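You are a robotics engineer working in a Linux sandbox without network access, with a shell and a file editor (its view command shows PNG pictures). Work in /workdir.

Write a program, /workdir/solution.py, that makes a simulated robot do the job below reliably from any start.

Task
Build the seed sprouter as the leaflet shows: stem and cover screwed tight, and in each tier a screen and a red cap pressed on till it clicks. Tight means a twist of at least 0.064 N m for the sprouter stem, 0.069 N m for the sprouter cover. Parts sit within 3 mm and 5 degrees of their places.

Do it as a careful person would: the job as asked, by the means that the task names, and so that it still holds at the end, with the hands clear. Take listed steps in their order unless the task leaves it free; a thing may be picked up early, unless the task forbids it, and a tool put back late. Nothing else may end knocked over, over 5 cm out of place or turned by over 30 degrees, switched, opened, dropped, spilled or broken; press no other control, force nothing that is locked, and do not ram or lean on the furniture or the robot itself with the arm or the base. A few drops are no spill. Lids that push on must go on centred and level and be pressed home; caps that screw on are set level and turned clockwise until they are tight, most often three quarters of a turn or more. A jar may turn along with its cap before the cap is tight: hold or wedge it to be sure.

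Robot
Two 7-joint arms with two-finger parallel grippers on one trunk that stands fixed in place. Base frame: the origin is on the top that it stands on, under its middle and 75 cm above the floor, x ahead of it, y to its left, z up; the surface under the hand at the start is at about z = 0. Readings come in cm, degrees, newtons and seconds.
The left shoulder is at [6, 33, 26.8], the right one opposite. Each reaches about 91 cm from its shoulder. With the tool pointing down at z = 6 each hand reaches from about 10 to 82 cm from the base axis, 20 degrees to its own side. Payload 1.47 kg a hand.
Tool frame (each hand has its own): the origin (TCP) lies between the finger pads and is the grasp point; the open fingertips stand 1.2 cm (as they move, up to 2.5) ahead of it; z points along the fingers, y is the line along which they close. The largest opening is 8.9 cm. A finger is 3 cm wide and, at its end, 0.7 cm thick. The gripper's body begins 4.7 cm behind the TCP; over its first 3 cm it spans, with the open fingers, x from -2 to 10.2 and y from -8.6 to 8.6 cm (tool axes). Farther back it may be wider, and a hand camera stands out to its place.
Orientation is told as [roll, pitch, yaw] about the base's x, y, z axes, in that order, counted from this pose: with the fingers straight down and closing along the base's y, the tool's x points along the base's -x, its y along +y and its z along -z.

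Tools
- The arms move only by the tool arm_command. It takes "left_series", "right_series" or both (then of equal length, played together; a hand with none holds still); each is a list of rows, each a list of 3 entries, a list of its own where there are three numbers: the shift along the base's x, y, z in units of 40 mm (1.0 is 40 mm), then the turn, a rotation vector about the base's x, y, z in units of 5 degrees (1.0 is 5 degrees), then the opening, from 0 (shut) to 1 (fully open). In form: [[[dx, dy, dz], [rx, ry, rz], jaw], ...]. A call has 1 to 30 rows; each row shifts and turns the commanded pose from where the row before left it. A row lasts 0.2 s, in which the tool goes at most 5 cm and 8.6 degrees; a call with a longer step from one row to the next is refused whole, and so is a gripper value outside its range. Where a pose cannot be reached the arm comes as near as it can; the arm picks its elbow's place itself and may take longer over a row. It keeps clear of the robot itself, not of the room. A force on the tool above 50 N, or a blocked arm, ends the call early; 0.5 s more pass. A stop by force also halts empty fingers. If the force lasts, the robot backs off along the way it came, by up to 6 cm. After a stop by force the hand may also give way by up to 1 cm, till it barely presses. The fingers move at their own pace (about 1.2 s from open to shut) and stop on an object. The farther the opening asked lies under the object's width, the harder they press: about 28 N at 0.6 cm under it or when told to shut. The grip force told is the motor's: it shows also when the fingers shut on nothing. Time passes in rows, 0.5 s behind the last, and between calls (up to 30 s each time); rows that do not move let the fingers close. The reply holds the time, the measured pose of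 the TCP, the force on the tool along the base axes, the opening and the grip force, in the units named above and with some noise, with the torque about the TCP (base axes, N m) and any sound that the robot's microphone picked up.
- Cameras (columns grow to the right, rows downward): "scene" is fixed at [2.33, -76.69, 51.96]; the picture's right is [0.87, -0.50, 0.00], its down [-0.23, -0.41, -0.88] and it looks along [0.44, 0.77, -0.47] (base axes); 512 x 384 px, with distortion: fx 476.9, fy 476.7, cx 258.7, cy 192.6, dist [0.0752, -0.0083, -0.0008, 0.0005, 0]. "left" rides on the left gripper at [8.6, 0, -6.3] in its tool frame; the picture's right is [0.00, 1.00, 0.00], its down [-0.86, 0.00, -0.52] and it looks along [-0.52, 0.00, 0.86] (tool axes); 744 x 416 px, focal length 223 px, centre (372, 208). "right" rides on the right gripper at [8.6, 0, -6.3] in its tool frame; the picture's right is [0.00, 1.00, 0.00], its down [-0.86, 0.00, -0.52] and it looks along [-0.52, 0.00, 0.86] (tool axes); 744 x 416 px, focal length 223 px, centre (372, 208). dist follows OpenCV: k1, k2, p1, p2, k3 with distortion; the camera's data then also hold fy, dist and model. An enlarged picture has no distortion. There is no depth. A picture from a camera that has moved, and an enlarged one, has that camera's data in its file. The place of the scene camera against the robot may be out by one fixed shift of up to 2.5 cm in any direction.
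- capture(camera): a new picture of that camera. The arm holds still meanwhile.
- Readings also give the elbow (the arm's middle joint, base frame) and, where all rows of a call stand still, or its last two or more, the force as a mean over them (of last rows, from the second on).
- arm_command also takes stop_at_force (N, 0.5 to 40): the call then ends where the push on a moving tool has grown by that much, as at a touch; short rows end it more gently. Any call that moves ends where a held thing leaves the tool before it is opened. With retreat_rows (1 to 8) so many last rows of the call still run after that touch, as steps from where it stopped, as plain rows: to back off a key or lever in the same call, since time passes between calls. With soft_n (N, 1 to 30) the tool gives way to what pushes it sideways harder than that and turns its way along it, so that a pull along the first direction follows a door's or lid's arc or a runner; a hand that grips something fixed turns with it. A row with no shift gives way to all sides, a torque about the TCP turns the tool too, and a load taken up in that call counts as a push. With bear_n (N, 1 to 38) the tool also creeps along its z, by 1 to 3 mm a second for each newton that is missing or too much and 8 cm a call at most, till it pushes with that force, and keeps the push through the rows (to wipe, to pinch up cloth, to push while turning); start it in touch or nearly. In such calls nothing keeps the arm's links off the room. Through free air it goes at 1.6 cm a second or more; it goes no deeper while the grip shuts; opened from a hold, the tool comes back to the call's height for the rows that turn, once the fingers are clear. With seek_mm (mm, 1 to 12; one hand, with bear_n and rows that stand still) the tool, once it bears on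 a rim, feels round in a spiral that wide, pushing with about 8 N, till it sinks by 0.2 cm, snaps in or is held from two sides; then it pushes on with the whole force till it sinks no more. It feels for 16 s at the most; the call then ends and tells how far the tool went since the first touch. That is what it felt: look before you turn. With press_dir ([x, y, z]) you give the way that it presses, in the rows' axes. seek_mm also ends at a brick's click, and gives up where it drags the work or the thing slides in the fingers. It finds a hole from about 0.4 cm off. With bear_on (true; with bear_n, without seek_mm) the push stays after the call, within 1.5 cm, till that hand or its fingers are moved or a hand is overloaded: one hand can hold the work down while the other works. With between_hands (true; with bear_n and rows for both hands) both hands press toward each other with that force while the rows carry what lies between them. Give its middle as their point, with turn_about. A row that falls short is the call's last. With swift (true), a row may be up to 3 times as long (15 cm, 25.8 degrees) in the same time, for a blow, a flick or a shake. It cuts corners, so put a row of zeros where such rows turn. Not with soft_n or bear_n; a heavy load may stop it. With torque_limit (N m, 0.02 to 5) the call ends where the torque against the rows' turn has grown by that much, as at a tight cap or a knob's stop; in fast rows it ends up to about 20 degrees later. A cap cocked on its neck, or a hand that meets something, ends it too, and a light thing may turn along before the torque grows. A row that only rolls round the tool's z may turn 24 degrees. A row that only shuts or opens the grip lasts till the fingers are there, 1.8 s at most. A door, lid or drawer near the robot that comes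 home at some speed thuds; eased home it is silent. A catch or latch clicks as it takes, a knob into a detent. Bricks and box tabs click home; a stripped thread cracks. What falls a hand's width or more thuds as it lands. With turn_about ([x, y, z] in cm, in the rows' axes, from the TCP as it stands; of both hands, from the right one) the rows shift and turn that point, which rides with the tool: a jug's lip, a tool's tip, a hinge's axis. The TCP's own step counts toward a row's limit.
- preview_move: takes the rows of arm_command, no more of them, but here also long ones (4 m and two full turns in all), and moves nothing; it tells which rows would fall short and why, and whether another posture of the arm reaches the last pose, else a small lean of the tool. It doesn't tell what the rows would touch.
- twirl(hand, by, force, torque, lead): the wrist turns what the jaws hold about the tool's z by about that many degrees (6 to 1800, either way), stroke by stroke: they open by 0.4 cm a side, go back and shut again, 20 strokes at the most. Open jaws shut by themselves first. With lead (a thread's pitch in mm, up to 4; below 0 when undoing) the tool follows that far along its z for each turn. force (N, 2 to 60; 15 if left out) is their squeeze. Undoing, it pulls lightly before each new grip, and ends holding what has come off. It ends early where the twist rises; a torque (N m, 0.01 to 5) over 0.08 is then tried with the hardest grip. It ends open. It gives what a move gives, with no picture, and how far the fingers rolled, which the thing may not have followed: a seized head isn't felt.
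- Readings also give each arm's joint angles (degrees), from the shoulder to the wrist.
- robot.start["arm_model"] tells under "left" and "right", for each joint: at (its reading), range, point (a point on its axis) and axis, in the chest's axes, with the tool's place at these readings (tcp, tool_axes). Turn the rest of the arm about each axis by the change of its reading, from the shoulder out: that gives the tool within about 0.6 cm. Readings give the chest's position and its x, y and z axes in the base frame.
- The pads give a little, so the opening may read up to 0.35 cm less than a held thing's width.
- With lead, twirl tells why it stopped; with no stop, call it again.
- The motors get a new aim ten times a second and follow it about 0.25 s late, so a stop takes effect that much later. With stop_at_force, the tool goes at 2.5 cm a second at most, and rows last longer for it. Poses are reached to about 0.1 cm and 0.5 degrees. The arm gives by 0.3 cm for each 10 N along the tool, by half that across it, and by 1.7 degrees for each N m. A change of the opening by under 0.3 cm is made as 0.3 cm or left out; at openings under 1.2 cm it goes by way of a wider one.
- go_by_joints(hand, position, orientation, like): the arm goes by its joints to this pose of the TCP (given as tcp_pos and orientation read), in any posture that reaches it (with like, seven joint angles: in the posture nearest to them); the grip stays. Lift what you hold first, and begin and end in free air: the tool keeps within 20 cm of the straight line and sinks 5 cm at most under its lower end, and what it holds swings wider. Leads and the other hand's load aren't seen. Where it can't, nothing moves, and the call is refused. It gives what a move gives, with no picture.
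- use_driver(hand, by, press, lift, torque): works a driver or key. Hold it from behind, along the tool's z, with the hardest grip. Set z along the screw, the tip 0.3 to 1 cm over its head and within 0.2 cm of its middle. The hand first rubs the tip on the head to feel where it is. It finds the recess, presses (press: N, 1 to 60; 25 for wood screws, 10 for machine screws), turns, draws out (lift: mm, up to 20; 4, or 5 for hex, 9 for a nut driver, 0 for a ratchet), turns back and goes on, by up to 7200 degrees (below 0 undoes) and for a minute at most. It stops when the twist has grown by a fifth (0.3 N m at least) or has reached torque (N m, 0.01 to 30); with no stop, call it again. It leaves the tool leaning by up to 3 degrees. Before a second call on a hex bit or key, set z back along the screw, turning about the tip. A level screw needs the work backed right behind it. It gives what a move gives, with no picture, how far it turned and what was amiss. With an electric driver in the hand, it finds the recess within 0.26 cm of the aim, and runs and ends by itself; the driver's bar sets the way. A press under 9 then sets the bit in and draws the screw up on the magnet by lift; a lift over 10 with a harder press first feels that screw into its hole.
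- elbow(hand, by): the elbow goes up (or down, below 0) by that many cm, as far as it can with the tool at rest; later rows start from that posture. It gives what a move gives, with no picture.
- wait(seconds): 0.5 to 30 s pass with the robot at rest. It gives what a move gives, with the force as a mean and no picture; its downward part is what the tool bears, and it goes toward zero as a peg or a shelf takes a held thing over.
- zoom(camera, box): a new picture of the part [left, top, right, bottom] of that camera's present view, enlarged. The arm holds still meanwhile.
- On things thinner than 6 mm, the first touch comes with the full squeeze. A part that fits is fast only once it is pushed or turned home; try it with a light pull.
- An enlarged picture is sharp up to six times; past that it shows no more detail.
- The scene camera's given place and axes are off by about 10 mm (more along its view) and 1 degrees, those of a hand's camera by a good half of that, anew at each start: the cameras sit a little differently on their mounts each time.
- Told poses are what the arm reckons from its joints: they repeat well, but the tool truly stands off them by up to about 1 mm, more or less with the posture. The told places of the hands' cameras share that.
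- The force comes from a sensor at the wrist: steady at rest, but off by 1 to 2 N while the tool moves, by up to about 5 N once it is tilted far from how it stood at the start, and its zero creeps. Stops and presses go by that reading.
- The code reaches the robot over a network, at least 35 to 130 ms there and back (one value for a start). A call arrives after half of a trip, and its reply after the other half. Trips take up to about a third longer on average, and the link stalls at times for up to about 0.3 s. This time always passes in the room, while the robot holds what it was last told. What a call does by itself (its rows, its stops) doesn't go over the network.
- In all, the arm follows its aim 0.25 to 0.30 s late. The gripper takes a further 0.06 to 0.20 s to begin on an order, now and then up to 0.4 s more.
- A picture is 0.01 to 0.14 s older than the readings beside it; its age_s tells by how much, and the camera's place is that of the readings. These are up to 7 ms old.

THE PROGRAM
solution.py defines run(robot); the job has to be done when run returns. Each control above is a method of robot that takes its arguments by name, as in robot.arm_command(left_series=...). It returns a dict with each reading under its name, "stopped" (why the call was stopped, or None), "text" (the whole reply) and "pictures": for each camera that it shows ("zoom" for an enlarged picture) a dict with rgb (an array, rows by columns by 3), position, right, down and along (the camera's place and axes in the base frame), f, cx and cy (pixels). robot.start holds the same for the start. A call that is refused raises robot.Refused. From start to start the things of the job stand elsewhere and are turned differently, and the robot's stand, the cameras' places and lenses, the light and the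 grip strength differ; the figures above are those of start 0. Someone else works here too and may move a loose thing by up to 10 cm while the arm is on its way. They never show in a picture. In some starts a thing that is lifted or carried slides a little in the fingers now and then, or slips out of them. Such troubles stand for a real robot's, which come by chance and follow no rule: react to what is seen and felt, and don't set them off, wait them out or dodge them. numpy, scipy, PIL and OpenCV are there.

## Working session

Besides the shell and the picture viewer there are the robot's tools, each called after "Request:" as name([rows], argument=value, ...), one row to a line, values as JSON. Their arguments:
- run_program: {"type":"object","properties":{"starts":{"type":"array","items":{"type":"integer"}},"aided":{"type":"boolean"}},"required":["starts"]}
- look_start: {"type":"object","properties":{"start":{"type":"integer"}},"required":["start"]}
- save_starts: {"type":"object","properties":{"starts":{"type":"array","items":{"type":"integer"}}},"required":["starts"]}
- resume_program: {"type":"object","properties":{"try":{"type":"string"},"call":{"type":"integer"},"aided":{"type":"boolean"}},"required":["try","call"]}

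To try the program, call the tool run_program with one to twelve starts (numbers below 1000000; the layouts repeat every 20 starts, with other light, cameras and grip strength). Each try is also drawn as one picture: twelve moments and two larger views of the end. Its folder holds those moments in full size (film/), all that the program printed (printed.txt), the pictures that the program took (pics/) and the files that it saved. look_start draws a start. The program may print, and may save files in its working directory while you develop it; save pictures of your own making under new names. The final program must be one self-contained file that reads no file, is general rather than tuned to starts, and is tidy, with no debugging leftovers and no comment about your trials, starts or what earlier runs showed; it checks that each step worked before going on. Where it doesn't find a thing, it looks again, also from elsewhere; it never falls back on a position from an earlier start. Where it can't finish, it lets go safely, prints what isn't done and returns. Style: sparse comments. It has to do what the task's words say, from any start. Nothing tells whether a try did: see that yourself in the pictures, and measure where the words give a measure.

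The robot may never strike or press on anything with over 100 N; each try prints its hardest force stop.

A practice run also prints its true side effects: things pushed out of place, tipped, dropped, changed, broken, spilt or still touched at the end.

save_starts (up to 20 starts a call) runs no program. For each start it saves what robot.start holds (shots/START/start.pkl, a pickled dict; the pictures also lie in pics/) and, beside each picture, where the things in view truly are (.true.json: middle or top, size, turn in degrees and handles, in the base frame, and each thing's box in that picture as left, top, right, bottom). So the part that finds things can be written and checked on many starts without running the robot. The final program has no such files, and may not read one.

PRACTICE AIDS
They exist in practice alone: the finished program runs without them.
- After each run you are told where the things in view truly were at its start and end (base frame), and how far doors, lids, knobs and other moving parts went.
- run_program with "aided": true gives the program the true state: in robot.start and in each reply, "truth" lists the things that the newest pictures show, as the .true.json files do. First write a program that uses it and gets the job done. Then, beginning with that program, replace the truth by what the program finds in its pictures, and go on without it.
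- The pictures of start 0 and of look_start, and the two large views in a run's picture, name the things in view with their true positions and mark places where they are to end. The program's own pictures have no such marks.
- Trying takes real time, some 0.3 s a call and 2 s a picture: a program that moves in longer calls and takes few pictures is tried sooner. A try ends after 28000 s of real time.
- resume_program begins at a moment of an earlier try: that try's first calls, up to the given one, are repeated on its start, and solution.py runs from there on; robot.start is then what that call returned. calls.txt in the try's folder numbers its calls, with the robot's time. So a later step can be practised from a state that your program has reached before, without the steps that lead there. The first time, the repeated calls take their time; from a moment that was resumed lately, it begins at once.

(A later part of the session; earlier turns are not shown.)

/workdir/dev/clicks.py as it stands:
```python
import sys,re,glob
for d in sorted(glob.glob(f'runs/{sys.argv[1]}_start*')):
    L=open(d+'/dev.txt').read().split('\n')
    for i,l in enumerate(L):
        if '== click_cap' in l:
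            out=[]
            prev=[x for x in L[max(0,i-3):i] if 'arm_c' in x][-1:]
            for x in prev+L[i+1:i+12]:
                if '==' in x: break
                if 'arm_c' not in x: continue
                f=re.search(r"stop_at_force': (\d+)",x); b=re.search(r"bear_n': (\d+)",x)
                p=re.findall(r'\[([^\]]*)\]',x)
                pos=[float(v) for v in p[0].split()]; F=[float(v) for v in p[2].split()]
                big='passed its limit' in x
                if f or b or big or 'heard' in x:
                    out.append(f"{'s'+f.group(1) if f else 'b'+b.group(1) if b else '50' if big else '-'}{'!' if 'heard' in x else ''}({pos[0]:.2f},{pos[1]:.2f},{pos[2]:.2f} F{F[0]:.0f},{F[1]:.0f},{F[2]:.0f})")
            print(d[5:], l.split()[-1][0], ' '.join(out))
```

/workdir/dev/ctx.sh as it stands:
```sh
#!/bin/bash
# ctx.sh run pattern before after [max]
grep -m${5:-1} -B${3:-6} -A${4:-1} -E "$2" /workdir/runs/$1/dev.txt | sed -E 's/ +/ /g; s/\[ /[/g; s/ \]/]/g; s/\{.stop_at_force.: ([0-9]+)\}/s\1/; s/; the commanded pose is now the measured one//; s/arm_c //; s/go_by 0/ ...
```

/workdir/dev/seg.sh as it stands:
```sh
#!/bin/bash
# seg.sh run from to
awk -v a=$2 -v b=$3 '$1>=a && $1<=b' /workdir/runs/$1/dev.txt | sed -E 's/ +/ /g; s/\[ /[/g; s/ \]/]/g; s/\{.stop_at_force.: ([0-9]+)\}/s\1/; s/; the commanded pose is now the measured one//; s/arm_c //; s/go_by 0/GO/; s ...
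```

Request:
run_program(starts=[24,29,19,33,46,14], aided=true)

```text
start 24: the program ran to its end; ended at 1712 s after 790 calls; force stops 0; side effects: none; picture: runs/021_start24/film.png
truly, at the start (base frame, cm): sprouter tier middle [43.5, 16.7, 2.4], turned -80.0 degrees; seed screen middle [42.5, -15.0, 2.0], turned -90.0 degrees; sprouter tier middle [42.3, 33.6, 2.4], turned -148.0 degrees; seed screen middle [42.9, -27.4, 2.0], turned -105.0 degrees; sprouter tier middle [28.0, 30.0, 2.4], turned -90.0 degrees; seed screen middle [21.9, -28.1, 2.0], turned 70.0 degrees; sprouter stem middle [44.5, 0.0, 6.0], turned -90.0 degrees; siphon cap middle [15.0, 3.3, 0.8], turned -48.0 degrees; siphon cap middle [15.0, -17.7, 0.8], turned 7.0 degrees; siphon cap middle [30.3, -19.6, 1.7], turned 146.0 degrees; sprouter cover middle [27.5, 15.5, 2.5], turned -90.0 degrees; sprouter leaflet middle [63.8, -4.0, 13.3], turned -90.0 degrees; sprouter work board middle [35.0, 0.0, 1.1], turned -90.0 degrees; sprouter base middle [30.0, 0.0, 3.0], turned -90.0 degrees; orange t-shirt middle [68.6, 29.3, 3.2], its own corners (two of the hem, then the upper outer ends) [[69.9, 21.1, 0.2], [68.2, 27.9, 0.2], [78.9, 34.0, 0.1], [61.1, 23.6, 0.1]], the middle of its top edge [71.1, 37.0, 0.6], 19% lying open
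truly, at the end (base frame, cm): sprouter tier middle [30.0, -0.1, 5.4], turned -88.0 degrees; seed screen middle [30.0, -0.2, 5.3], turned -89.0 degrees; sprouter tier middle [30.0, -0.2, 11.4], turned -90.0 degrees; seed screen middle [30.1, -0.1, 11.3], turned -89.0 degrees; sprouter tier middle [30.0, -0.1, 8.4], turned -80.0 degrees; seed screen middle [30.0, 0.0, 8.3], turned -81.0 degrees; sprouter stem middle [30.0, -0.2, 9.0], turned -129.0 degrees; siphon cap middle [26.4, -0.2, 5.5], turned 68.0 degrees; siphon cap middle [26.4, -0.2, 11.5], turned 60.0 degrees; siphon cap middle [26.5, -0.8, 8.5], turned 3.0 degrees; sprouter cover middle [30.0, -0.2, 14.5], turned -170.0 degrees
Looking again: the tier is not where it was expected.
The tier is not home yet.
The cover is not home yet.
The cover is not home yet.
The cover is not home yet.
The cover is not home yet.
The cover is not home yet.
The cover is not home yet.
The cover is not home yet.
Stopped: the cover could not be fitted. Not fitted: cover.
calls 790 pics 127 cpu 46 t 1711.7

start 29: the program ran to its end; ended at 1688 s after 791 calls; force stops 1, the hardest at 50 N; side effects: none; picture: runs/021_start29/film.png
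truly, at the start (base frame, cm): sprouter tier middle [46.9, 16.9, 2.4], turned 25.0 degrees; seed screen middle [45.5, -15.7, 2.0], turned -78.0 degrees; sprouter tier middle [53.4, 33.0, 2.4], turned -167.0 degrees; seed screen middle [47.5, -28.5, 2.0], turned -90.0 degrees; sprouter tier middle [23.8, 32.4, 2.2], turned 12.0 degrees; seed screen middle [32.9, -30.6, 2.0], turned 22.0 degrees; sprouter stem middle [49.5, 0.0, 6.0], turned -90.0 degrees; siphon cap middle [21.3, 3.9, 0.8], turned 81.0 degrees; siphon cap middle [19.7, -1.5, 0.8], turned -20.0 degrees; siphon cap middle [54.7, -3.5, 1.7], turned -170.0 degrees; sprouter cover middle [24.3, 15.0, 2.4], turned 108.0 degrees; sprouter base middle [35.0, 0.0, 3.0], turned -90.0 degrees; sprouter work board middle [40.0, 0.0, 1.1], turned -90.0 degrees; sprouter leaflet middle [68.8, -4.1, 13.3], turned -92.0 degrees; orange t-shirt middle [73.6, 29.3, 3.2], its own corners (two of the hem, then the upper outer ends) [[75.0, 21.1, 0.2], [73.2, 27.9, 0.2], [83.9, 33.9, 0.1], [66.1, 23.6, 0.1]], the middle of its top edge [76.1, 37.0, 0.6], 19% lying open
truly, at the end (base frame, cm): sprouter tier middle [36.0, -0.3, 5.4], turned -98.0 degrees; seed screen middle [35.9, -0.3, 5.3], turned -99.0 degrees; sprouter tier middle [36.0, -0.3, 11.4], turned -93.0 degrees; seed screen middle [36.1, -0.3, 11.3], turned -92.0 degrees; sprouter tier middle [36.0, -0.3, 8.4], turned -88.0 degrees; seed screen middle [36.0, -0.2, 8.3], turned -88.0 degrees; sprouter stem middle [36.0, -0.3, 9.0], turned -132.0 degrees; siphon cap middle [32.4, 0.2, 5.5], turned -7.0 degrees; siphon cap middle [32.4, -0.5, 8.5], turned 30.0 degrees; siphon cap middle [32.4, -0.1, 11.5], turned 6.0 degrees; sprouter cover middle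 [36.0, -0.3, 14.5], turned 4.0 degrees
The tier is not home yet.
The cover is not home yet.
The cover is not home yet.
The cover is not home yet.
The cover is not home yet.
The cover is not home yet.
The cover is not home yet.
The cover is not home yet.
Stopped: the cover could not be fitted. Not fitted: cover.
calls 791 pics 120 cpu 43 t 1687.8

start 19: the program ran to its end; ended at 1695 s after 806 calls; force stops 0; side effects: none; picture: runs/021_start19/film.png
truly, at the start (base frame, cm): sprouter tier middle [47.5, 15.5, 2.4], turned -90.0 degrees; seed screen middle [48.8, -7.8, 2.0], turned 91.0 degrees; sprouter tier middle [47.5, 30.0, 2.4], turned -90.0 degrees; seed screen middle [44.8, -31.3, 2.0], turned 92.0 degrees; sprouter tier middle [25.8, 28.2, 2.4], turned -176.0 degrees; seed screen middle [33.0, -28.5, 2.0], turned -90.0 degrees; sprouter stem middle [49.5, 0.0, 6.0], turned -90.0 degrees; siphon cap middle [32.5, -14.9, 1.7], turned -107.0 degrees; siphon cap middle [21.7, -23.6, 0.8], turned -17.0 degrees; siphon cap middle [36.9, -9.1, 1.7], turned 124.0 degrees; sprouter cover middle [32.5, 15.5, 2.5], turned -90.0 degrees; sprouter base middle [35.0, 0.0, 3.0], turned -90.0 degrees; sprouter work board middle [40.0, 0.0, 1.1], turned -90.0 degrees; sprouter leaflet middle [68.5, -4.1, 13.3], turned -93.0 degrees
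truly, at the end (base frame, cm): sprouter tier middle [35.8, -0.4, 5.4], turned -92.0 degrees; seed screen middle [35.7, -0.5, 5.3], turned -96.0 degrees; sprouter tier middle [35.9, -0.4, 11.4], turned -94.0 degrees; seed screen middle [36.0, -0.5, 11.3], turned -94.0 degrees; sprouter tier middle [35.9, -0.5, 8.4], turned -94.0 degrees; seed screen middle [35.9, -0.4, 8.3], turned -95.0 degrees; sprouter stem middle [35.9, -0.4, 9.0], turned -134.0 degrees; siphon cap middle [32.3, -0.2, 8.5], turned 4.0 degrees; siphon cap middle [32.3, -0.2, 11.5], turned -13.0 degrees; siphon cap middle [32.2, -0.3, 5.5], turned -12.0 degrees; sprouter cover middle [35.9, -0.4, 14.5], turned -130.0 degrees
The tier is not home yet.
The cover is not home yet.
The cover is not home yet.
The cover is not home yet.
The cover is not home yet.
The cover is not home yet.
The cover is not home yet.
The cover is not home yet.
Stopped: the cover could not be fitted. Not fitted: cover.
calls 806 pics 121 cpu 41 t 1695.4

start 33: the program ran to its end; ended at 1800 s after 810 calls; force stops 0; side effects: none; picture: runs/021_start33/film.png
truly, at the start (base frame, cm): sprouter tier middle [47.5, 15.5, 2.4], turned -90.0 degrees; seed screen middle [47.5, -15.0, 2.0], turned -90.0 degrees; sprouter tier middle [50.4, 33.1, 2.4], turned 71.0 degrees; seed screen middle [44.6, -30.1, 2.0], turned 28.0 degrees; sprouter tier middle [27.4, 31.0, 2.4], turned -146.0 degrees; seed screen middle [21.4, -15.2, 1.6], turned 88.0 degrees; sprouter stem middle [49.5, 0.0, 6.0], turned -90.0 degrees; siphon cap middle [20.0, -30.1, 0.8], turned -8.0 degrees; siphon cap middle [21.3, -5.1, 0.8], turned 106.0 degrees; siphon cap middle [53.1, -7.5, 1.7], turned 100.0 degrees;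 sprouter cover middle [32.5, 15.5, 2.5], turned -90.0 degrees; sprouter base middle [35.0, 0.0, 3.0], turned -90.0 degrees; sprouter work board middle [40.0, 0.0, 1.1], turned -90.0 degrees; sprouter leaflet middle [67.5, -4.0, 13.3], turned -90.0 degrees; orange t-shirt middle [73.6, 29.3, 3.2], its own corners (two of the hem, then the upper outer ends) [[75.0, 21.1, 0.2], [73.2, 27.9, 0.2], [83.9, 33.9, 0.1], [66.1, 23.6, 0.1]], the middle of its top edge [76.1, 37.0, 0.6], 19% lying open
truly, at the end (base frame, cm): sprouter tier middle [30.8, -19.3, 5.4], turned -37.0 degrees; seed screen middle [30.7, -19.3, 5.3], turned -36.0 degrees; sprouter tier middle [30.9, -19.2, 11.4], turned -33.0 degrees; seed screen middle [31.0, -19.2, 11.3], turned -33.0 degrees; sprouter tier middle [30.9, -19.3, 8.4], turned -33.0 degrees; seed screen middle [30.9, -19.2, 8.3], turned -33.0 degrees; sprouter stem middle [30.9, -19.3, 9.0], turned 7.0 degrees; siphon cap middle [28.6, -22.1, 5.5], turned 53.0 degrees; siphon cap middle [29.0, -22.3, 8.5], turned 75.0 degrees; sprouter cover middle [30.9, -19.3, 14.5], turned 5.0 degrees
The tier is not home yet.
The cover is not home yet.
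The cover is not home yet.
The cover is not home yet.
Looking again: the base is not where it was expected.
The sprouter is built.
calls 810 pics 122 cpu 53 t 1800.1

start 46: the program ran to its end; ended at 1681 s after 758 calls; force stops 1, the hardest at 50 N; side effects: none; picture: runs/021_start46/film.png
truly, at the start (base frame, cm): sprouter tier middle [47.5, 15.5, 2.4], turned -90.0 degrees; seed screen middle [48.9, -16.5, 2.0], turned -90.0 degrees; sprouter tier middle [53.3, 33.3, 2.4], turned 165.0 degrees; seed screen middle [45.1, -31.8, 2.0], turned 49.0 degrees; sprouter tier middle [35.5, 28.0, 2.4], turned 2.0 degrees; seed screen middle [24.5, -28.3, 1.9], turned 34.0 degrees; sprouter stem middle [49.5, 0.0, 6.0], turned -90.0 degrees; siphon cap middle [21.0, -6.0, 0.8], turned -139.0 degrees; siphon cap middle [23.7, -11.5, 0.8], turned -1.0 degrees; siphon cap middle [54.5, -30.0, 1.7], turned -146.0 degrees; sprouter cover middle [19.4, 18.9, 1.6], turned -153.0 degrees; sprouter base middle [35.0, 0.0, 3.0], turned -90.0 degrees; sprouter work board middle [40.0, 0.0, 1.1], turned -90.0 degrees; sprouter leaflet middle [69.3, -4.5, 13.3], turned -93.0 degrees
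truly, at the end (base frame, cm): sprouter tier middle [36.1, -0.3, 5.4], turned -91.0 degrees; seed screen middle [36.1, -0.4, 5.3], turned -90.0 degrees; sprouter tier middle [36.1, -0.3, 11.4], turned -94.0 degrees; seed screen middle [36.1, -0.3, 11.3], turned -94.0 degrees; sprouter tier middle [36.0, -0.3, 8.4], turned -93.0 degrees; seed screen middle [36.1, -0.3, 8.3], turned -92.0 degrees; sprouter stem middle [36.0, -0.3, 9.0], turned -133.0 degrees; siphon cap middle [32.5, -0.3, 5.5], turned 11.0 degrees; siphon cap middle [32.4, -0.1, 8.5], turned -3.0 degrees; siphon cap middle [32.5, -0.1, 11.5], turned 23.0 degrees; sprouter cover middle [36.0, -0.3, 14.5], turned -129.0 degrees
The cover is not home yet.
The cover is not home yet.
The cover is not home yet.
The cover is not home yet.
The cover is not home yet.
The sprouter is built.
calls 758 pics 115 cpu 49 t 1680.8

start 14: the program ran to its end; ended at 1971 s after 892 calls; force stops 0; side effects: none; picture: runs/021_start14/film.png
truly, at the start (base frame, cm): sprouter tier middle [47.5, 15.5, 2.4], turned -90.0 degrees; seed screen middle [47.5, -15.0, 2.0], turned -90.0 degrees; sprouter tier middle [47.5, 30.0, 2.4], turned -90.0 degrees; seed screen middle [45.9, -32.0, 2.0], turned -3.0 degrees; sprouter tier middle [32.0, 31.9, 2.4], turned 51.0 degrees; seed screen middle [26.2, -29.0, 2.0], turned 65.0 degrees; sprouter stem middle [49.5, 0.0, 6.0], turned -90.0 degrees; siphon cap middle [21.4, -10.9, 0.8], turned 77.0 degrees; siphon cap middle [21.1, -1.6, 0.8], turned -94.0 degrees; siphon cap middle [38.7, -20.1, 1.7], turned 117.0 degrees; sprouter cover middle [32.5, 15.5, 2.5], turned -90.0 degrees; sprouter leaflet middle [67.3, -4.2, 13.3], turned -89.0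 degrees; sprouter base middle [35.0, 0.0, 3.0], turned -90.0 degrees; sprouter work board middle [40.0, 0.0, 1.1], turned -90.0 degrees
truly, at the end (base frame, cm): sprouter tier middle [35.9, -0.3, 5.4], turned -91.0 degrees; seed screen middle [35.9, -0.2, 5.3], turned -91.0 degrees; sprouter tier middle [35.9, -0.3, 11.4], turned -92.0 degrees; seed screen middle [35.9, -0.2, 11.3], turned -91.0 degrees; sprouter tier middle [35.9, -0.3, 8.4], turned -91.0 degrees; seed screen middle [35.9, -0.2, 8.3], turned -91.0 degrees; sprouter stem middle [35.9, -0.3, 9.0], turned -133.0 degrees; siphon cap middle [32.3, -0.3, 5.5], turned -27.0 degrees; siphon cap middle [32.3, -0.2, 8.5], turned 7.0 degrees; siphon cap middle [32.3, -0.2, 11.5], turned -11.0 degrees; sprouter cover middle [35.9, -0.3, 14.5], turned -57.0 degrees
Looking again: the cap is not where it was expected.
Looking again: stopped in row 5 (left hand): the held thing left the tool; the commanded pose is now the measured one.
The cover is not home yet.
The cover is not home yet.
The cover is not home yet.
The cover is not home yet.
The cover is not home yet.
The cover is not home yet.
The cover is not home yet.
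Stopped: the cover could not be fitted. Not fitted: cover.
calls 892 pics 131 cpu 49 t 1971.2
```

```bash
cd /workdir; cat > dev/sc.py <<'E'
import sys,re
L=open(f'runs/{sys.argv[1]}/dev.txt').read().split('\n')
kind=sys.argv[2]; n=int(sys.argv[3]); on=False; k=0
for l in L:
    if f'== add {kind}' in l: on=True
    elif '== add' in l: on=False
    if on and ('bear_n' in l or 'YAWS' in l or 'on_stack' in l and 'FIT' in l or 'TROUBLE' in l):
        l=re.sub(r' +',' ',l).replace("'bear_n': 8",'').replace("'torque_limit': ",'').replace('arm_c','').replace('[ ','[').replace(' ]',']')
        l=re.sub(r'stopped in row (\d+).*the torque grew.*',r'TQ\1',l)
        print(l[:200]); k+=1
        if k>=n: break
E
python3 dev/sc.py 021_start14 stem 25; python3 dev/sc.py 021_start14 cover 60
```

```text
 54 106.8 YAWS before [('tier', -90.0, 2.4), ('tier', -90.0, 2.4), ('tier', 51.0, 2.4), ('stem', -132.0, 9.3), ('base', -90.0, 3.0)]
 55 109.5 r  8 {, 0.045} [34.96 0.02 12.22] [-0.1 0.8 94.2] F [-1. -5.5 8.7] w 1.4 T [-0.09 0.14 0.01]
 60 129.2 r  30 {, 0.045} [34.99 -0. 11.72] [0. -0.2 125.8] F [-0.6 -4.6 6.3] w 1.4 T [-0.11 0.08 0.02]
 65 138.3 r  4 {} [34.93 0.05 11.42] [-0.1 0. 0.7] F [-1.1 -4.2 7.7] w 1.4 T [-0.11 0.08 0.01]
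 66 139.7 r  4 {} [34.93 0.06 11.42] [-0.1 -0.1 -2.5] F [-0.9 -4.2 7.4] w 1.4 T [-0.1 0.09 0.01]
 67 141.2 r  4 {} [34.93 0.07 11.42] [-0.1 -0.1 -5.3] F [-0.9 -4.2 7.4] w 1.4 T [-0.11 0.07 0.02]
 68 142.6 r  4 {} [34.93 0.08 11.41] [-0.1 -0.1 -8.5] F [-1.2 -4.2 7.6] w 1.4 T [-0.11 0.06 0.01]
 69 144.0 r  4 {} [34.94 0.1 11.39] [-0.2 -0.1 -11.4] F [-2.2 -4. 8.2] w 1.4 T [-0.15 0.21 0.01]
 70 145.5 r  4 {} [34.94 0.11 11.39] [-0.1 -0.2 -14.5] F [-0.8 -4. 7.5] w 1.4 T [-0.14 0.12 0.01]
 71 147.0 r  4 {} [34.94 0.12 11.39] [-0.1 -0.2 -17.2] F [-1.2 -3.9 7.5] w 1.4 T [-0.14 0.08 -0.01]
 72 148.4 r  4 {} [34.94 0.13 11.39] [-0.1 -0.2 -20.5] F [-1.3 -3.8 7.6] w 1.4 T [-0.15 0.08 0.01]
 73 149.9 r  4 {} [34.95 0.14 11.39] [-0.1 -0.2 -23.3] F [-2. -4.8 9.6] w 1.4 T [-0.12 0.1 0.]
 74 151.3 r  4 {} [34.95 0.14 11.39] [-0.1 -0.2 -26.3] F [-1.2 -3.7 7.4] w 1.4 T [-0.14 0.1 0.]
 75 152.8 r  4 {} [34.95 0.15 11.39] [-0.1 -0.3 -29.6] F [-1.9 -4.5 9.6] w 1.4 T [-0.16 0.14 0.]
 76 154.2 r  4 {} [34.94 0.15 11.39] [0. -0.3 -32.6] F [-1.3 -2.4 8.6] w 1.4 T [-0.19 0.12 0.]
 77 155.7 r  4 {} [34.95 0.15 11.39] [0. -0.2 -35.2] F [-0.2 -1.7 6.5] w 1.4 T [-0.15 0.13 0.01]
 78 157.1 r  4 {} [34.95 0.16 11.39] [0. -0.3 -38.4] F [-0.3 -1.9 6.5] w 1.4 T [-0.14 0.13 0.]
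 79 167.2 r  29 {, 0.045} [34.99 0.11 11.33] [-0.2 0.6 93.9] F [-1.8 -4.5 9.4] w 1.4 T [-0.16 0.15 0.]
 84 182.2 r  30 {, 0.045} [35.07 0.06 10.75] [-0.1 0.3 125.8] F [0.6 -2.8 7.4] w 1.4 T [-0.09 0.1 -0.01]
 89 199.7 r  30 {, 0.045} [35.03 0.1 10.3] [0. 0.1 125.8] F [0.6 -2.8 7.3] w 1.4 T [-0.1 0.14 0.]
 94 209.3 r  30 {, 0.045} [34.9 0.23 9.91] [0.1 -0.2 -34.8] F [-0.4 0.8 -0.2] w 1.4 T [-0.02 0.02 -0.08] >> TQ7
 99 215.9 r  4 {} [34.94 0.18 9.91] [-0.1 -0.2 1.3] F [-1.3 -5.9 7.2] w 1.4 T [-0.09 0.07 0.05]
 100 217.4 r  4 {} [34.94 0.19 9.91] [-0.1 -0.2 -1.8] F [-0.6 -3.6 6.1] w 1.4 T [-0.11 0.08 0.08]
 101 218.8 r  4 {} [34.95 0.2 9.91] [-0.1 -0.1 -4.7] F [-1.5 -4.5 8.3] w 1.4 T [-0.09 0.09 0.1]
 102 220.3 r  4 {} [34.95 0.21 9.9] [-0.1 -0.1 -7.6] F [-2.5 -3.5 6.9] w 1.4 T [-0.07 0.07 0.06]
 504 1076.7 l  6 {, 'seek_mm': 3} [35.17 0.18 17.54] [-0.3 -0.2 -138.3] F [-1.3 0. 0.5] w 3.0 T [0.01 -0.06 -0.01] >> the left tool went since the first touch: [-0.11, -0.03, -0.53] | stopped in row 6
 505 1076.7 YAWS before [('tier', -90.0, 5.4), ('tier', -91.0, 11.4), ('tier', -90.0, 8.4), ('cover', -48.0, 15.1), ('base', -90.0, 3.0)]
 506 1083.7 l  29 {, 0.045} [35.16 0.15 17.47] [0. 0.1 -3.1] F [-3.8 2.7 7.4] w 3.0 T [0.12 0.02 0.01]
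 511 1100.3 l  30 {, 0.045} [35.2 0.13 17.01] [0.1 0.1 28.5] F [-3.2 3. 7.5] w 3.0 T [0.12 0.04 0.]
 516 1115.0 l  30 {, 0.045} [35.19 0.11 16.45] [-0.3 0.1 28.6] F [-3.3 0.9 7.1] w 2.95 T [0.12 0. 0.]
 521 1130.5 l  30 {, 0.045} [35.24 0.1 16.29] [0. -0.1 28.3] F [-2.3 0.5 8.4] w 2.95 T [0.1 0.01 0.]
 526 1145.3 l  30 {, 0.045} [35.36 0.12 16.29] [0.1 -0.1 29.] F [-0.5 1.9 7.5] w 2.95 T [0.1 -0.16 0.]
 531 1160.2 l  30 {, 0.045} [35.34 0.09 16.29] [0.1 0. 28.6] F [-2.4 2.9 8.8] w 2.95 T [0.12 -0.12 0.]
 536 1175.4 l  30 {, 0.045} [35.26 0.04 16.29] [0. 0. 28.6] F [-1.8 1.1 8.2] w 2.95 T [0.13 0.06 0.]
 541 1189.7 l  30 {, 0.045} [35.35 0.07 16.28] [0. -0.1 28.7] F [0. 0.9 7.5] w 2.95 T [0.16 -0.12 -0.01]
 546 1204.1 l  30 {, 0.045} [35.41 0.06 16.29] [0.1 0. 28.6] F [-0.1 1.7 7.8] w 2.95 T [0.13 -0.14 0.]
 551 1218.8 l  30 {, 0.045} [35.35 0.03 16.3] [0. 0. 28.6] F [-0.1 1.8 7.7] w 2.95 T [0.11 -0.14 0.01]
 556 1233.5 l  30 {, 0.045} [35.42 0.04 16.29] [0.1 0. 28.6] F [0. 1.4 7.6] w 2.95 T [0.16 -0.14 -0.01]
 561 1252.7 l  30 {, 0.045} [35.42 0.02 16.29] [0. 0. 28.9] F [0. 1.3 7.9] w 2.95 T [0.15 -0.15 -0.01]
 566 1262.0 l  4 {} [35.33 -0.17 16.35] [0.2 0.1 -96.2] F [-2.3 -1.2 7.7] w 2.95 T [-0.03 0.13 0.]
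 567 1263.5 l  4 {} [35.32 -0.16 16.35] [0.2 0.1 -99.3] F [-1.9 -1.1 7.7] w 2.95 T [-0.05 0.18 -0.01]
 568 1265.0 l  4 {} [35.32 -0.16 16.35] [0.2 0.2 -102.5] F [-2.2 -0.9 7.8] w 2.95 T [-0.06 0.16 -0.01]
 569 1266.4 l  4 {} [35.32 -0.16 16.35] [0.2 0.2 -105.4] F [-2.7 -0.6 7.9] w 2.95 T [-0.11 0.11 -0.01]
 570 1267.8 l  4 {} [35.32 -0.15 16.35] [0.2 0.2 -108.3] F [-1.8 -1.2 7.8] w 2.95 T [-0.02 0.21 -0.01]
 571 1269.3 l  4 {} [35.32 -0.15 16.35] [0.2 0.2 -111.4] F [-2.3 -1. 8.] w 2.95 T [-0.03 0.16 -0.01]
 572 1270.8 l  4 {} [35.31 -0.15 16.34] [0.2 0.3 -114.4] F [-2.4 -1. 7.9] w 2.95 T [-0.03 0.15 -0.01]
 573 1272.3 l  4 {} [35.31 -0.14 16.34] [0.2 0.3 -117.2] F [-2.3 -0.8 8.] w 2.95 T [-0.06 0.16 0.]
 574 1273.7 l  4 {} [35.31 -0.14 16.34] [0.2 0.3 -120.3] F [-2.5 -0.8 8.] w 2.95 T [-0.08 0.14 0.]
 575 1275.2 l  4 {} [35.31 -0.13 16.34] [0.1 0.3 -123.1] F [-2.4 -1.1 8.] w 2.95 T [-0.04 0.16 0.]
 576 1276.6 l  4 {} [35.31 -0.13 16.34] [0.1 0.3 -126.6] F [-2.1 -0.8 7.8] w 2.95 T [-0.09 0.19 -0.01]
 577 1278.0 l  4 {} [35.31 -0.12 16.34] [0.1 0.3 -129.3] F [-2.3 -1. 8.2] w 2.95 T [-0.05 0.16 0.]
 578 1279.5 l  4 {} [35.3 -0.12 16.34] [0.1 0.3 -132.3] F [-2.3 -1.1 7.8] w 2.95 T [-0.05 0.14 0.01]
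 579 1280.9 l  4 {} [35.28 -0.1 16.33] [0.1 0.4 -135.2] F [-2.3 -1.1 8.] w 2.95 T [-0.03 0.15 0.01]
 580 1287.4 l  29 {, 0.045} [35.44 -0.05 16.29] [0. -0.2 -3.8] F [0.3 -0.7 7.5] w 2.95 T [0.2 0.08 0.]
 585 1302.2 l  30 {, 0.045} [35.37 -0.06 16.3] [-0.1 -0.1 28.7] F [-1.7 0.3 8.3] w 2.95 T [0.21 0.08 0.]
 590 1316.5 l  30 {, 0.045} [35.37 -0.03 16.29] [-0.1 -0.1 28.6] F [0.1 -0.5 7.3] w 2.95 T [0.21 0.07 -0.01]
 591 1316.5 YAWS after [('tier', -90.0, 5.4), ('tier', -91.0, 11.4), ('tier', -90.0, 8.4), ('cover', -35.0, 14.9), ('base', -90.0, 3.0)]
 597 1324.7 FIT 85 on_stack cover v [108] m 0.85 d [0.16 -0.22 0.42] turn 0.2 err [-0.04 -0.03 -0.02] true [35.4, 0.0, 14.9] yaw -35.0 tilt 0
 603 1336.1 YAWS before [('tier', -90.0, 5.4), ('tier', -91.0, 11.4), ('tier', -90.0, 8.4), ('cover', -35.0, 14.9), ('base', -90.0, 3.0)]
 604 1342.7 l  29 {, 0.045} [35.35 -0.03 17.35] [0. 0. -3.3] F [-4.2 0.9 8.7] w 2.92 T [0.15 -0.05 0.]
 609 1358.0 l  30 {, 0.045} [35.33 -0.1 16.8] [0. 0.1 28.9] F [-3.6 1.8 8.7] w 2.92 T [0.13 0.05 0.]
 614 1376.9 l  30 {, 0.045} [35.36 -0.12 16.27] [0. 0.2 28.3] F [-4.1 1.1 7.] w 2.88 T [0.09 -0.06 0.01]
 619 1386.2 l  4 {} [35.43 -0.05 16.17] [0.1 0. -96.3] F [-4.1 0.4 7.5] w 2.92 T [0.13 -0.05 0.]
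 620 1387.6 l  4 {} [35.44 -0.05 16.16] [0.1 0. -99.2] F [-4.2 1.3 9.3] w 2.92 T [0.1 0.02 0.]
 621 1389.1 l  4 {} [35.44 -0.05 16.16] [0.1 0. -102.3] F [-4.2 1. 9.4] w 2.92 T [0.15 0.03 0.]
 622 1390.5 l  4 {} [35.43 -0.04 16.16] [0.2 0. -105.1] F [-2. 0. 6.6] w 2.92 T [0.1 0. -0.01]
 623 1392.0 l  4 {} [35.43 -0.04 16.16] [0.2 0. -108.1] F [-1.7 -0.4 6.5] w 2.92 T [0.13 0. 0.]
 624 1393.4 l  4 {} [35.45 -0.05 16.16] [0.1 0. -111.1] F [-4.4 0.6 9.4] w 2.92 T [0.21 -0.01 0.]
 625 1394.9 l  4 {} [35.44 -0.04 16.16] [0.2 0. -114.] F [-2.1 0.5 8.5] w 2.92 T [0.11 0.04 0.]
 626 1396.3 l  4 {} [35.44 -0.04 16.16] [0.2 0. -117.] F [-2.1 0.7 8.3] w 2.92 T [0.09 0.06 0.]
 627 1397.8 l  4 {} [35.44 -0.04 16.16] [0.2 0. -120.1] F [-1.7 0.1 6.4] w 2.92 T [0.06 0.01 0.01]
 628 1399.2 l  4 {} [35.44 -0.04 16.16] [0.2 0. -123.] F [-1.7 -0.5 6.6] w 2.92 T [0.14 0. 0.01]
 629 1400.7 l  4 {} [35.45 -0.04 16.16] [0.2 0. -126.2] F [-1.9 -0.3 6.4] w 2.92 T [0.11 -0.03 0.02]
 630 1402.1 l  4 {} [35.46 -0.06 16.16] [0.2 0.1 -129.1] F [-2. 1.8 8.8] w 2.92 T [0.2 0.08 -0.02]
 631 1403.6 l  4 {} [35.46 -0.06 16.16] [0.1 0.1 -132.2] F [-2.1 1.9 9.1] w 2.92 T [0.16 0.05 -0.02]
 632 1405.0 l  4 {} [35.46 -0.04 16.15] [0.2 0. -135.] F [-2.2 0.4 8.6] w 2.92 T [0.13 0.05 0.]
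 633 1411.5 l  29 {, 0.045} [35.42 -0.07 16.09] [0. 0. -3.3] F [-3.7 0.8 7.4] w 2.92 T [0.12 -0.04 0.01]
 638 1426.3 l  30 {, 0.045} [35.46 -0.1 16.1] [-0.1 -0.1 28.7] F [-2.5 0.6 7.8] w 2.92 T [0.17 0.03 0.01]
 643 1440.6 l  30 {, 0.045} [35.51 -0.06 16.07] [-0.1 -0.1 28.6] F [-1.6 0. 6.3] w 2.95 T [0.11 0.04 0.01]
 648 1456.4 l  30 {, 0.045} [35.47 -0.13 16.11] [-0.1 -0.1 28.8] F [-2.2 0.5 8.4] w 2.95 T [0.19 0.05 0.01]
 653 1474.1 l  30 {, 0.045} [35.57 -0.12 16.09] [0. 0. 28.7] F [-0.7 2.3 8.4] w 2.95 T [0.09 -0.15 0.02]
 658 1483.4 l  4 {} [35.51 -0.23 16.16] [0.2 -0.1 -96.5] F [-1.8 -0.6 8.] w 2.95 T [0.07 0.11 0.02]
 659 1484.8 l  4 {} [35.52 -0.26 16.15] [0.2 0.1 -99.4] F [-2.3 -0.7 7.9] w 2.95 T [-0.05 0.13 0.01]
 660 1486.3 l  4 {} [35.5 -0.25 16.15] [0.2 0.1 -102.7] F [-2. -0.7 8.1] w 2.95 T [-0.05 0.16 0.02]
 661 1487.7 l  4 {} [35.5 -0.25 16.15] [0.2 0.1 -105.4] F [-2.5 0.1 9.5] w 2.95 T [-0.02 0.19 0.02]
```

```bash
cd /workdir && dev/ctx.sh 021_start33 TROUBLE 22 14; dev/seg.sh 021_start14 506 511
```

```text
 743 1674.0 YAWS after [('tier', -94.0, 5.4), ('tier', -89.0, 11.4), ('tier', -89.0, 8.4), ('cover', -51.0, 14.5), ('base', -91.0, 3.0)]
 744 1675.8 l 1 [36.17 -0.71 15.91] [0. 0.1 -113.3] F [0. 0.5 -0.3] w 4.39
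 745 1677.4 l 5 [36.15 -0.69 18.52] [0.1 0.1 -114.3] F [-0.1 0.8 -0.5] w 4.45
 745 1677.4 == on_stack cover left
 746 1678.6 l 3 [36.1 -0.65 22.88] [0.1 0.1 -114.3] F [-0.1 0.6 -0.7] w 4.45
 747 1682.4 l GO [33.86 2.67 23.02] [0.1 22. 120.2] F [0. 0.5 -0.2] w 4.45
 748 1683.8 l 1 [33.87 2.65 23.03] [0.1 22. 120.2] F [0.1 0.4 -0.2] w 8.84
 749 1683.8 FIT 88 on_stack cover v [107] m 0.90 d [0.82 -0.46 0.02] turn 0.2 err [0.13 -0.01 -0.05] true [36.1, -0.7, 14.5] yaw -51.0 tilt 0
 749 1683.8 == pick left cover
 750 1686.3 l GO [36.23 -0.7 23.01] [0.1 -0.3 14.9] F [0. 0.6 -0.4] w 8.84
 751 1687.7 l 1 [36.22 -0.7 23.01] [0.1 -0.3 15.] F [-0.1 0.5 -0.4] w 4.39
 752 1689.7 l 3 s7 [36.2 -0.66 20.05] [0.1 -0.3 15.] F [-0.1 0.7 -0.1] w 4.39
 753 1689.7 FIT 89 pick cover v [108] m 0.72 d [0.02 -0.04 0.] turn 0.2 err [0.14 -0.05 -0.05] true [36.1, -0.7, 14.5] yaw -51.0 tilt 0
 754 1690.9 l 2 [36.21 -0.67 20.09] [0.1 -0.3 15.] F [0. 0.7 0.] w 4.39
 755 1693.9 l 12 s7 [36.24 -0.74 16.89] [0.1 -0.3 15.] F [-0.2 0.5 -0.2] w 4.39
 756 1695.3 l 1 [36.24 -0.72 16.9] [0.1 -0.3 15.] F [-0.3 1.2 0.2] w 2.96
 757 1697.0 l 5 [36.22 -0.75 19.92] [0.1 -0.3 15.] F [-0.2 1. -9.8] w 2.96
 757 1697.0 == insert left
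 758 1698.2 l 3 [36.22 -0.72 22.98] [0.1 -0.3 15.] F [-0.4 0.3 -9.9] w 2.96
 759 1703.2 l GO [28.97 -5.92 22.97] [-0.2 -0.2 -138.5] F [-0.4 0.7 -10.1] w 2.96
 760 1705.4 l 3 s7 [28.95 -5.89 19.53] [-0.2 -0.2 -138.6] F [-0.2 0.3 -9.8] w 2.96
 761 1705.4 FIT 90 sight_stack stack v [109] m 0.13 d [-0.55 -0.16 0.09] turn 0.1 err [5.96 5.39 -2.53] true [28.9, -5.8, 5.6] yaw 116.0 tilt 0
 761 1705.4 TROUBLE insert the base is not where it was expected
 761 1705.4 == clear_hands
 762 1707.0 l 3 [28.96 -5.89 22.93] [-0.2 -0.2 -138.5] F [-0.3 0.6 -10.3] w 2.96
 762 1707.0 == put_down left
 763 1710.7 l GO [31.11 -19.28 22.97] [0.1 0. 71.6] F [-0.7 0.8 -10.5] w 2.96
 764 1714.2 l 10 s7 [31.02 -19.22 16.92] [0.1 -0.1 71.7] F [-0.9 0.8 -8.8] w 2.96 >> TOUCH4
 765 1715.5 l 1 [31.12 -19.19 16.95] [0.1 0. 71.7] F [-0.2 0.5 -0.6] w 4.15
 766 1716.9 l 4 [31.11 -19.16 23.03] [0.1 -0.1 71.8] F [-0.4 0.4 -0.7] w 4.15
 767 1718.5 l 1 [31.11 -19.18 23.02] [0.1 -0.1 71.4] F [-0.4 0.5 -0.3] w 8.87
 768 1722.5 l GO [35.98 25.18 31.84] [0. 13.8 -90.1] F [-0.4 0.8 -0.7] w 8.87
 770 1724.1 l GO [35.95 3.13 31.8] [0.2 14.1 -90.] F [-0.8 0.8 -0.7] w 8.87
 772 1726.0 r 1 [24.99 -55. 34.96] [0. 0.1 89.8] F [-0.3 0.2 -0.1] w 8.87
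 773 1728.8 l GO [24.99 54.96 34.99] [0. -0.1 -89.8] F [-0.2 0.6 -0.5] w 8.87
 774 1731.1 r GO [35.98 -25.18 31.81] [0.2 14.2 90.2] F [-0.4 0.3 0.3] w 8.87
 776 1732.7 r GO [35.98 -3.11 31.81] [-0.2 14.1 89.9] F [-0.5 0.4 0.2] w 8.87
 506 1083.7 l 29 {'bear_n': 8, 'torque_limit': 0.045} [35.16 0.15 17.47] [0. 0.1 -3.1] F [-3.8 2.7 7.4] w 3.0 T [0.12 0.02 0.01]
 507 1085.3 l 1 [35.16 0.16 17.47] [0. 0.1 -3.1] F [-0.6 -0.4 -0.6] w 4.37
 508 1086.4 l 2 [35.15 0.16 17.04] [0. 0.1 -3.1] F [-0.6 -0.1 -0.6] w 4.37
 509 1090.2 l 16 [35.13 0.15 17.08] [0.1 0.2 -93.5] F [-0.7 -0.2 -0.6] w 4.37
 510 1091.7 l 1 [35.14 0.15 17.09] [0.1 0.2 -93.6] F [-0.5 -0.2 -0.2] w 3.0
 511 1100.3 l 30 {'bear_n': 8, 'torque_limit': 0.045} [35.2 0.13 17.01] [0.1 0.1 28.5] F [-3.2 3. 7.5] w 3.0 T [0.12 0.04 0.]
```

```bash
cd /workdir && cat dev/turns.py; python3 dev/turns.py 021 | cut -c1-200 | head -60; python3 dev/clicks.py 021 | cut -c1-100 | head -0; for s in 24 29 19 33 46 14; do awk '/== click_cap/{n=0;f=1} f&&/arm_c 5 /{n++} f&&/heard/{print FILENAME, $1, n, $0; f=0}' runs/021_start$s/dev.txt | sed -E 's/ +/ /g' | cut -c6-150; done
```

```text
import pickle,sys,glob,numpy as np
for r in sorted(glob.glob(f'/workdir/runs/{sys.argv[1]}_*')):
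    try: L=pickle.load(open(r+'/log.pkl','rb'))
    except Exception: continue
    last={}; out=[]; base=None
    for v in L['views']:
        for t in v['truth'] or []:
            if t['name']=='sprouter base': base=t['centre']
        for t in v['truth'] or []:
            c=t['centre']
            if t['name'] in('sprouter tier','sprouter base','seed screen') and base and np.hypot(c[0]-base[0],c[1]-base[1])<1 and c[2]<12.5:
                k=t['name'].split()[1][0]+str(int((c[2]-3.5)//3+1))
                if k not in last or abs(t['yaw']-last[k])>=2: out.append(f"{v['call']}:{k}={t['yaw']:.0f}"); last[k]=t['yaw']
    print(r.split('/')[-1],' '.join(out))
021_start14 3:b0=-90 138:t1=-90 165:s1=-89 309:t2=-90 336:s2=-90 413:t3=-90 440:s3=-90 855:t3=-92 874:s1=-91
021_start19 3:b0=-90 137:t1=-89 164:s1=-90 242:t2=-90 269:s2=-89 343:t3=-94 367:t1=-91 367:s1=-95 367:t2=-93 367:s2=-94 392:s3=-93 567:b0=-92
021_start24 3:b0=-90 146:t1=-92 146:b0=-93 173:s1=-92 252:t2=-90 279:s2=-89 353:t1=-86 353:s1=-86 353:t3=-87 353:t2=-76 353:s2=-76 366:t1=-88 366:s1=-88 366:t2=-80 366:s2=-80 376:t3=-89 403:s3=-89
021_start29 3:b0=-90 138:t1=-89 165:s1=-89 261:t1=-99 261:s1=-98 261:t2=-87 285:t2=-90 312:s2=-90 389:t1=-97 389:t3=-88 389:t2=-85 389:s2=-85 415:s3=-87 716:s3=-89 722:t3=-90 735:t2=-87 735:s2=-87 773
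021_start33 3:b0=-90 152:t1=-90 179:s1=-90 254:t1=-93 254:s1=-93 254:t2=-84 278:t2=-89 306:s2=-90 393:t3=-89 420:s3=-90 761:t2=113 761:s2=113 761:t3=117 761:s3=117 761:b1=116 771:t1=-37 771:s1=-36 771
021_start46 3:b0=-90 138:t1=-89 165:s1=-89 256:t2=-89 283:s2=-89 359:t3=-92 359:t2=-92 386:s3=-92 668:s2=-91 689:s3=-94 709:t3=-94 729:t1=-91 729:b0=-92
021_start24/dev.txt 218 4 218 497.6 r arm_c 5 [26.02 0.49 8.98] [ 0.2 -2.5 -2.1] F [-3.7 -7.5 29.3] w 0.0 >> heard: snap
021_start24/dev.txt 322 3 322 711.3 l arm_c 5 [26.21 0.27 11.98] [-0.8 0.3 0.1] F [-4. 5.6 20.3] w 0.0 >> heard: snap
021_start24/dev.txt 460 0 460 995.2 l arm_c 12 {'stop_at_force': 20} [26.27 0.16 14.31] [0.2 0. 0.8] F [0. 0. 0.3] w 1.6 >> heard: snap | TOUCH9
021_start29/dev.txt 210 4 210 432.9 r arm_c 5 [32.02 0.23 8.96] [ 0. -0.3 0.9] F [-3.7 -5.1 29.2] w 0.0 >> heard: snap
021_start29/dev.txt 356 3 356 749.5 r arm_c 5 [31.88 0.29 11.96] [ 0.4 -1.7 0.7] F [-4.9 -4.4 20.9] w 0.0 >> heard: snap
021_start29/dev.txt 459 3 459 961.8 l arm_c 5 [32.1 -0.13 14.95] [-0.1 -0.5 2.7] F [-3.3 5.4 19.9] w 0.0 >> heard: snap
021_start19/dev.txt 208 3 208 427.2 r arm_c 5 [31.99 0.07 8.94] [ 0.6 -0.4 0.8] F [-3.6 -4.8 20. ] w 0.0 >> heard: snap
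021_start19/dev.txt 312 3 312 647.6 l arm_c 5 [32.13 -0.1 11.96] [-0.4 -0.5 0.1] F [-3. 4.3 18.5] w 0.0 >> heard: snap
021_start19/dev.txt 455 4 455 931.3 l arm_c 5 [32.11 0.01 14.95] [-0.2 -0.5 -2.8] F [-3.4 5.2 27. ] w 0.0 >> heard: snap
021_start33/dev.txt 222 3 222 455.3 l arm_c 5 [32.15 -0.29 9.05] [-0.7 -1. 0. ] F [-4.2 6. 20.7] w 0.0 >> heard: snap
021_start33/dev.txt 362 0 362 762.6 l arm_c 12 {'stop_at_force': 20} [32.12 -0.36 11.59] [ 0.3 -2.2 0.6] F [-0.1 0.3 -0.4] w 1.6 >> heard: snap |
021_start33/dev.txt 483 4 483 1025.5 l arm_c 5 [32.14 -0.43 15.02] [-0.9 -1.6 0.7] F [-4.8 7.4 27.7] w 0.0 >> heard: snap
021_start46/dev.txt 222 0 222 490.6 r arm_c 12 {'stop_at_force': 20} [31.93 0.06 8.37] [ 0. -0.2 1.1] F [-1. 0.6 0.6] w 1.61 >> heard: snap | TOU
021_start46/dev.txt 328 5 328 721.6 l arm_c 5 [32.01 -0.15 11.95] [-0.6 -0.9 1.3] F [-6. 6.7 37.1] w 0.0 >> heard: snap
021_start46/dev.txt 429 3 429 938.5 l arm_c 5 [31.89 0. 14.97] [-0.7 -1.6 -1.5] F [-4.9 4.6 20.8] w 0.0 >> heard: snap
021_start14/dev.txt 249 4 249 536.3 r arm_c 5 [31.92 0.29 8.95] [ 0.5 -0.6 0.3] F [-4.9 -6.4 28.3] w 0.0 >> heard: snap
021_start14/dev.txt 382 4 382 826.0 l arm_c 5 [31.95 0.09 12.03] [-0.5 -0.7 -0.2] F [-5.5 5.7 29.3] w 0.0 >> heard: snap
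021_start14/dev.txt 477 0 477 1026.1 l arm_c 12 {'stop_at_force': 20} [31.96 0.26 14.46] [-0.1 0.1 -0.5] F [-1.2 -1.1 -0.9] w 1.56 >> heard: snap
```

```bash
cd /workdir && dev/seg.sh 021_start24 340 353 . 230; echo; dev/seg.sh 021_start29 249 261 . 230; echo;  dev/seg.sh 021_start33 243 254 . 230; echo; dev/seg.sh 021_start19 333 343 . 230
```

```text
 340 744.0 l 8 [42.97 32.46 23.02] [0.2 24.1 -58.6] F [0.3 0.3 -0.7] w 2.39
 341 750.2 l GO [40.66 0.36 22.98] [0. 24. -0.1] F [0.1 0.2 -0.9] w 2.39
 342 752.5 l 3 s7 [40.66 0.38 19.22] [0. 24. -0.1] F [0.5 0.2 -0.5] w 2.39
 343 752.5 FIT 60 sight_stack stack v [72] m 0.57 d [0.01 -0.1 -0.08] turn 0.2 err [0.1 -0.08 -0.03] true [29.3, 0.4, 3.0] yaw -93.0 tilt 0
 344 757.6 l 6 s7 [30.7 0.34 19.15] [-0.1 23.9 -0.1] F [0.4 0.3 -0.7] w 2.39
 345 757.6 FIT 61 in_hand tier v [73] m 0.73 d [-0.01 0.01 -0.05] turn 0.2 err [0.11 -0.05 0.04] true [29.3, 0.4, 17.0] yaw -87.0 tilt 0
 345 757.6 -> find_mark tier v 73 dir 183.7
 346 758.8 l 2 [30.7 0.27 19.21] [-0.1 23.9 -3.8] F [0.4 0.3 -0.9] w 2.39
 347 764.8 l 28 s6 [30.75 0.26 13.22] [-0.1 23.8 -3.7] F [0.6 0.6 0.5] w 2.36 >> TOUCH27
 348 766.0 l 1 [30.66 0.28 13.25] [-0.1 23.8 -3.7] F [0.2 0.2 -0.2] w 3.61
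 349 767.5 l 5 [30.64 0.26 16.27] [-0.1 23.8 -3.7] F [0.2 0.1 -0.5] w 3.61
 349 767.5 == on_stack tier left
 350 768.9 l 4 [30.62 0.32 23.02] [-0.1 23.8 -3.7] F [0.2 0.2 -0.3] w 3.61
 351 771.8 l GO [28.41 2.24 23.02] [0.1 22.1 120.3] F [0. 0.2 -0.3] w 3.61
 352 773.6 l 1 [28.41 2.24 23.03] [0.1 22.1 120.2] F [0.1 0.4 -0.2] w 8.85
 353 773.6 FIT 62 sight_stack stack v [74] m 0.53 d [0.04 0.04 0.02] turn 0.4 err [0.03 -0.04 -0.01] true [29.4, 0.4, 3.0] yaw -93.0 tilt 0

 249 523.4 l 3 s7 [45.39 4.94 19.09] [0. 24. 25.1] F [0.2 -0.2 -0.9] w 2.24
 250 523.4 FIT 41 sight_stack stack v [48] m 0.50 d [-0.02 0.05 0.06] turn 0.1 err [0.05 0.09 0.02] true [35.1, 0.1, 3.0] yaw -90.0 tilt 0
 251 528.5 l 6 s7 [36.29 0.76 19.19] [0. 24. 25.1] F [0.1 0. -0.8] w 2.24
 252 528.5 FIT 42 in_hand tier v [49] m 0.63 d [0.02 -0.04 -0.03] turn 0.4 err [0.04 0.06 -0.01] true [35.1, 0.1, 17.1] yaw -89.0 tilt 0
 252 528.5 -> find_mark tier v 49 dir 180.1
 253 529.7 l 2 [36.29 0.75 19.16] [-0.5 24.1 24.9] F [0.3 -0.1 -0.9] w 2.24
 254 536.2 l 30 s6 [36.27 0.73 11.64] [-0.5 24.1 24.9] F [0.3 -0.1 -1.] w 2.24
 255 538.3 l 10 s6 [36.35 0.69 10.57] [-0.2 24.2 24.9] F [-2. 1.9 0.2] w 2.2 >> TOUCH8
 256 539.5 l 1 [36.34 0.73 10.41] [-0.1 24.2 24.9] F [0.2 -0.2 -0.4] w 3.56
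 257 541.0 l 5 [36.27 0.73 13.43] [-0.1 24.2 24.9] F [0.3 -0.1 -0.5] w 3.56
 257 541.0 == on_stack tier left
 258 542.6 l 5 [36.33 0.77 22.88] [-0.1 24.2 24.9] F [0.1 0. -0.4] w 3.56
 259 545.1 l GO [34.08 1.71 22.91] [0.1 22. 120.2] F [0.3 -0.1 -0.6] w 3.56
 260 546.7 l 1 [34.07 1.72 22.99] [0.1 22. 120.2] F [0.3 0.1 -0.7] w 8.83
 261 546.7 FIT 43 sight_stack stack v [50] m 0.47 d [-0.03 -0.05 0.] turn 0.1 err [0.02 0.03 0.02] true [35.1, 0.1, 3.0] yaw -90.0 tilt 0

 243 501.1 FIT 39 sight_stack stack v [46] m 0.57 d [0.02 0. -0.09] turn 0.3 err [0.26 -0.01 -0.12] true [35.2, -0.2, 3.0] yaw -90.0 tilt 0
 244 506.4 l 6 s7 [36.8 -0.29 19.05] [0.1 23.8 -5.] F [0.1 0.2 -0.9] w 2.41
 245 506.4 FIT 40 in_hand tier v [47] m 0.71 d [0.06 -0.03 0.02] turn 0.2 err [0.18 -0.01 -0.1] true [35.4, -0.2, 17.1] yaw -90.0 tilt 0
 245 506.4 -> find_mark tier v 47 dir 180.2
 246 507.6 l 2 [36.8 -0.29 19.04] [0.1 23.8 -5.] F [0. 0.2 -0.8] w 2.41
 247 514.2 l 30 s6 [36.71 -0.33 11.56] [0. 24. -5.1] F [-1.6 -0.2 -0.1] w 2.41
 248 516.2 l 10 s6 [36.69 -0.37 10.32] [0. 24. -5.1] F [-0.2 0.6 0.] w 2.35 >> TOUCH7
 249 517.4 l 1 [36.83 -0.34 10.4] [0. 24. -5.1] F [-0.2 0.4 -0.3] w 3.57
 250 519.2 l 5 [36.73 -0.29 13.37] [0. 24. -5.1] F [0.1 -0.2 -0.7] w 3.57
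 250 519.2 == on_stack tier left
 251 520.8 l 5 [36.74 -0.29 23.08] [0. 24. -5.] F [-0.2 0.2 -0.8] w 3.57
 252 523.7 l GO [34.36 1.86 22.96] [-0.1 22. 120.] F [0.3 0. 0.] w 3.57
 253 525.3 l 1 [34.37 1.88 23.02] [-0.1 22. 119.9] F [0.5 -0.1 0.2] w 8.87
 254 525.3 FIT 41 sight_stack stack v [48] m 0.52 d [-0.08 -0.01 0.14] turn 0.1 err [0.1 -0.03 0.02] true [35.3, -0.2, 3.0] yaw -90.0 tilt 0

 333 685.1 FIT 58 sight_stack stack v [66] m 0.61 d [0.08 -0.04 0.01] turn 0.5 err [0.09 0. -0.03] true [35.2, 0.0, 3.0] yaw -90.0 tilt 0
 334 690.2 l 6 s7 [36.07 1.06 19.12] [-0.2 23.9 49.8] F [1.1 1.1 0.] w 2.4
 335 690.2 FIT 59 in_hand tier v [67] m 0.69 d [0.07 0.03 0.04] turn 0.3 err [0.02 -0.01 -0.] true [35.3, 0.1, 17.1] yaw -90.0 tilt 0
 335 690.2 -> find_mark tier v 67 dir 179.8
 336 691.3 l 2 [36.06 1.06 19.1] [-0.2 23.9 49.8] F [1.1 1. -0.1] w 2.4
 337 697.1 l 28 s6 [36.02 0.99 13.39] [-0.1 23.9 49.9] F [1. 1.2 1.1] w 2.35 >> TOUCH26
 338 698.3 l 1 [36.02 0.99 13.38] [-0.3 24.3 49.8] F [1.1 0.9 0.6] w 3.55
 339 699.8 l 5 [36.07 0.98 16.38] [-0.3 24.3 49.8] F [1. 0.9 0.5] w 3.55
 339 699.8 == on_stack tier left
 340 701.2 l 4 [36.05 1.04 22.98] [-0.3 24.3 49.8] F [1. 0.9 0.6] w 3.55
 341 703.2 l GO [34.27 1.83 22.99] [-0.1 21.9 120.1] F [1.1 1. 0.5] w 3.55
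 342 704.8 l 1 [34.27 1.83 22.99] [-0.1 21.9 120.1] F [1. 1. 0.4] w 8.88
 343 704.8 FIT 60 sight_stack stack v [68] m 0.54 d [0.08 -0.1 0.05] turn 0.7 err [0.08 -0.05 0.02] true [35.2, 0.0, 3.0] yaw -90.0 tilt 0
```

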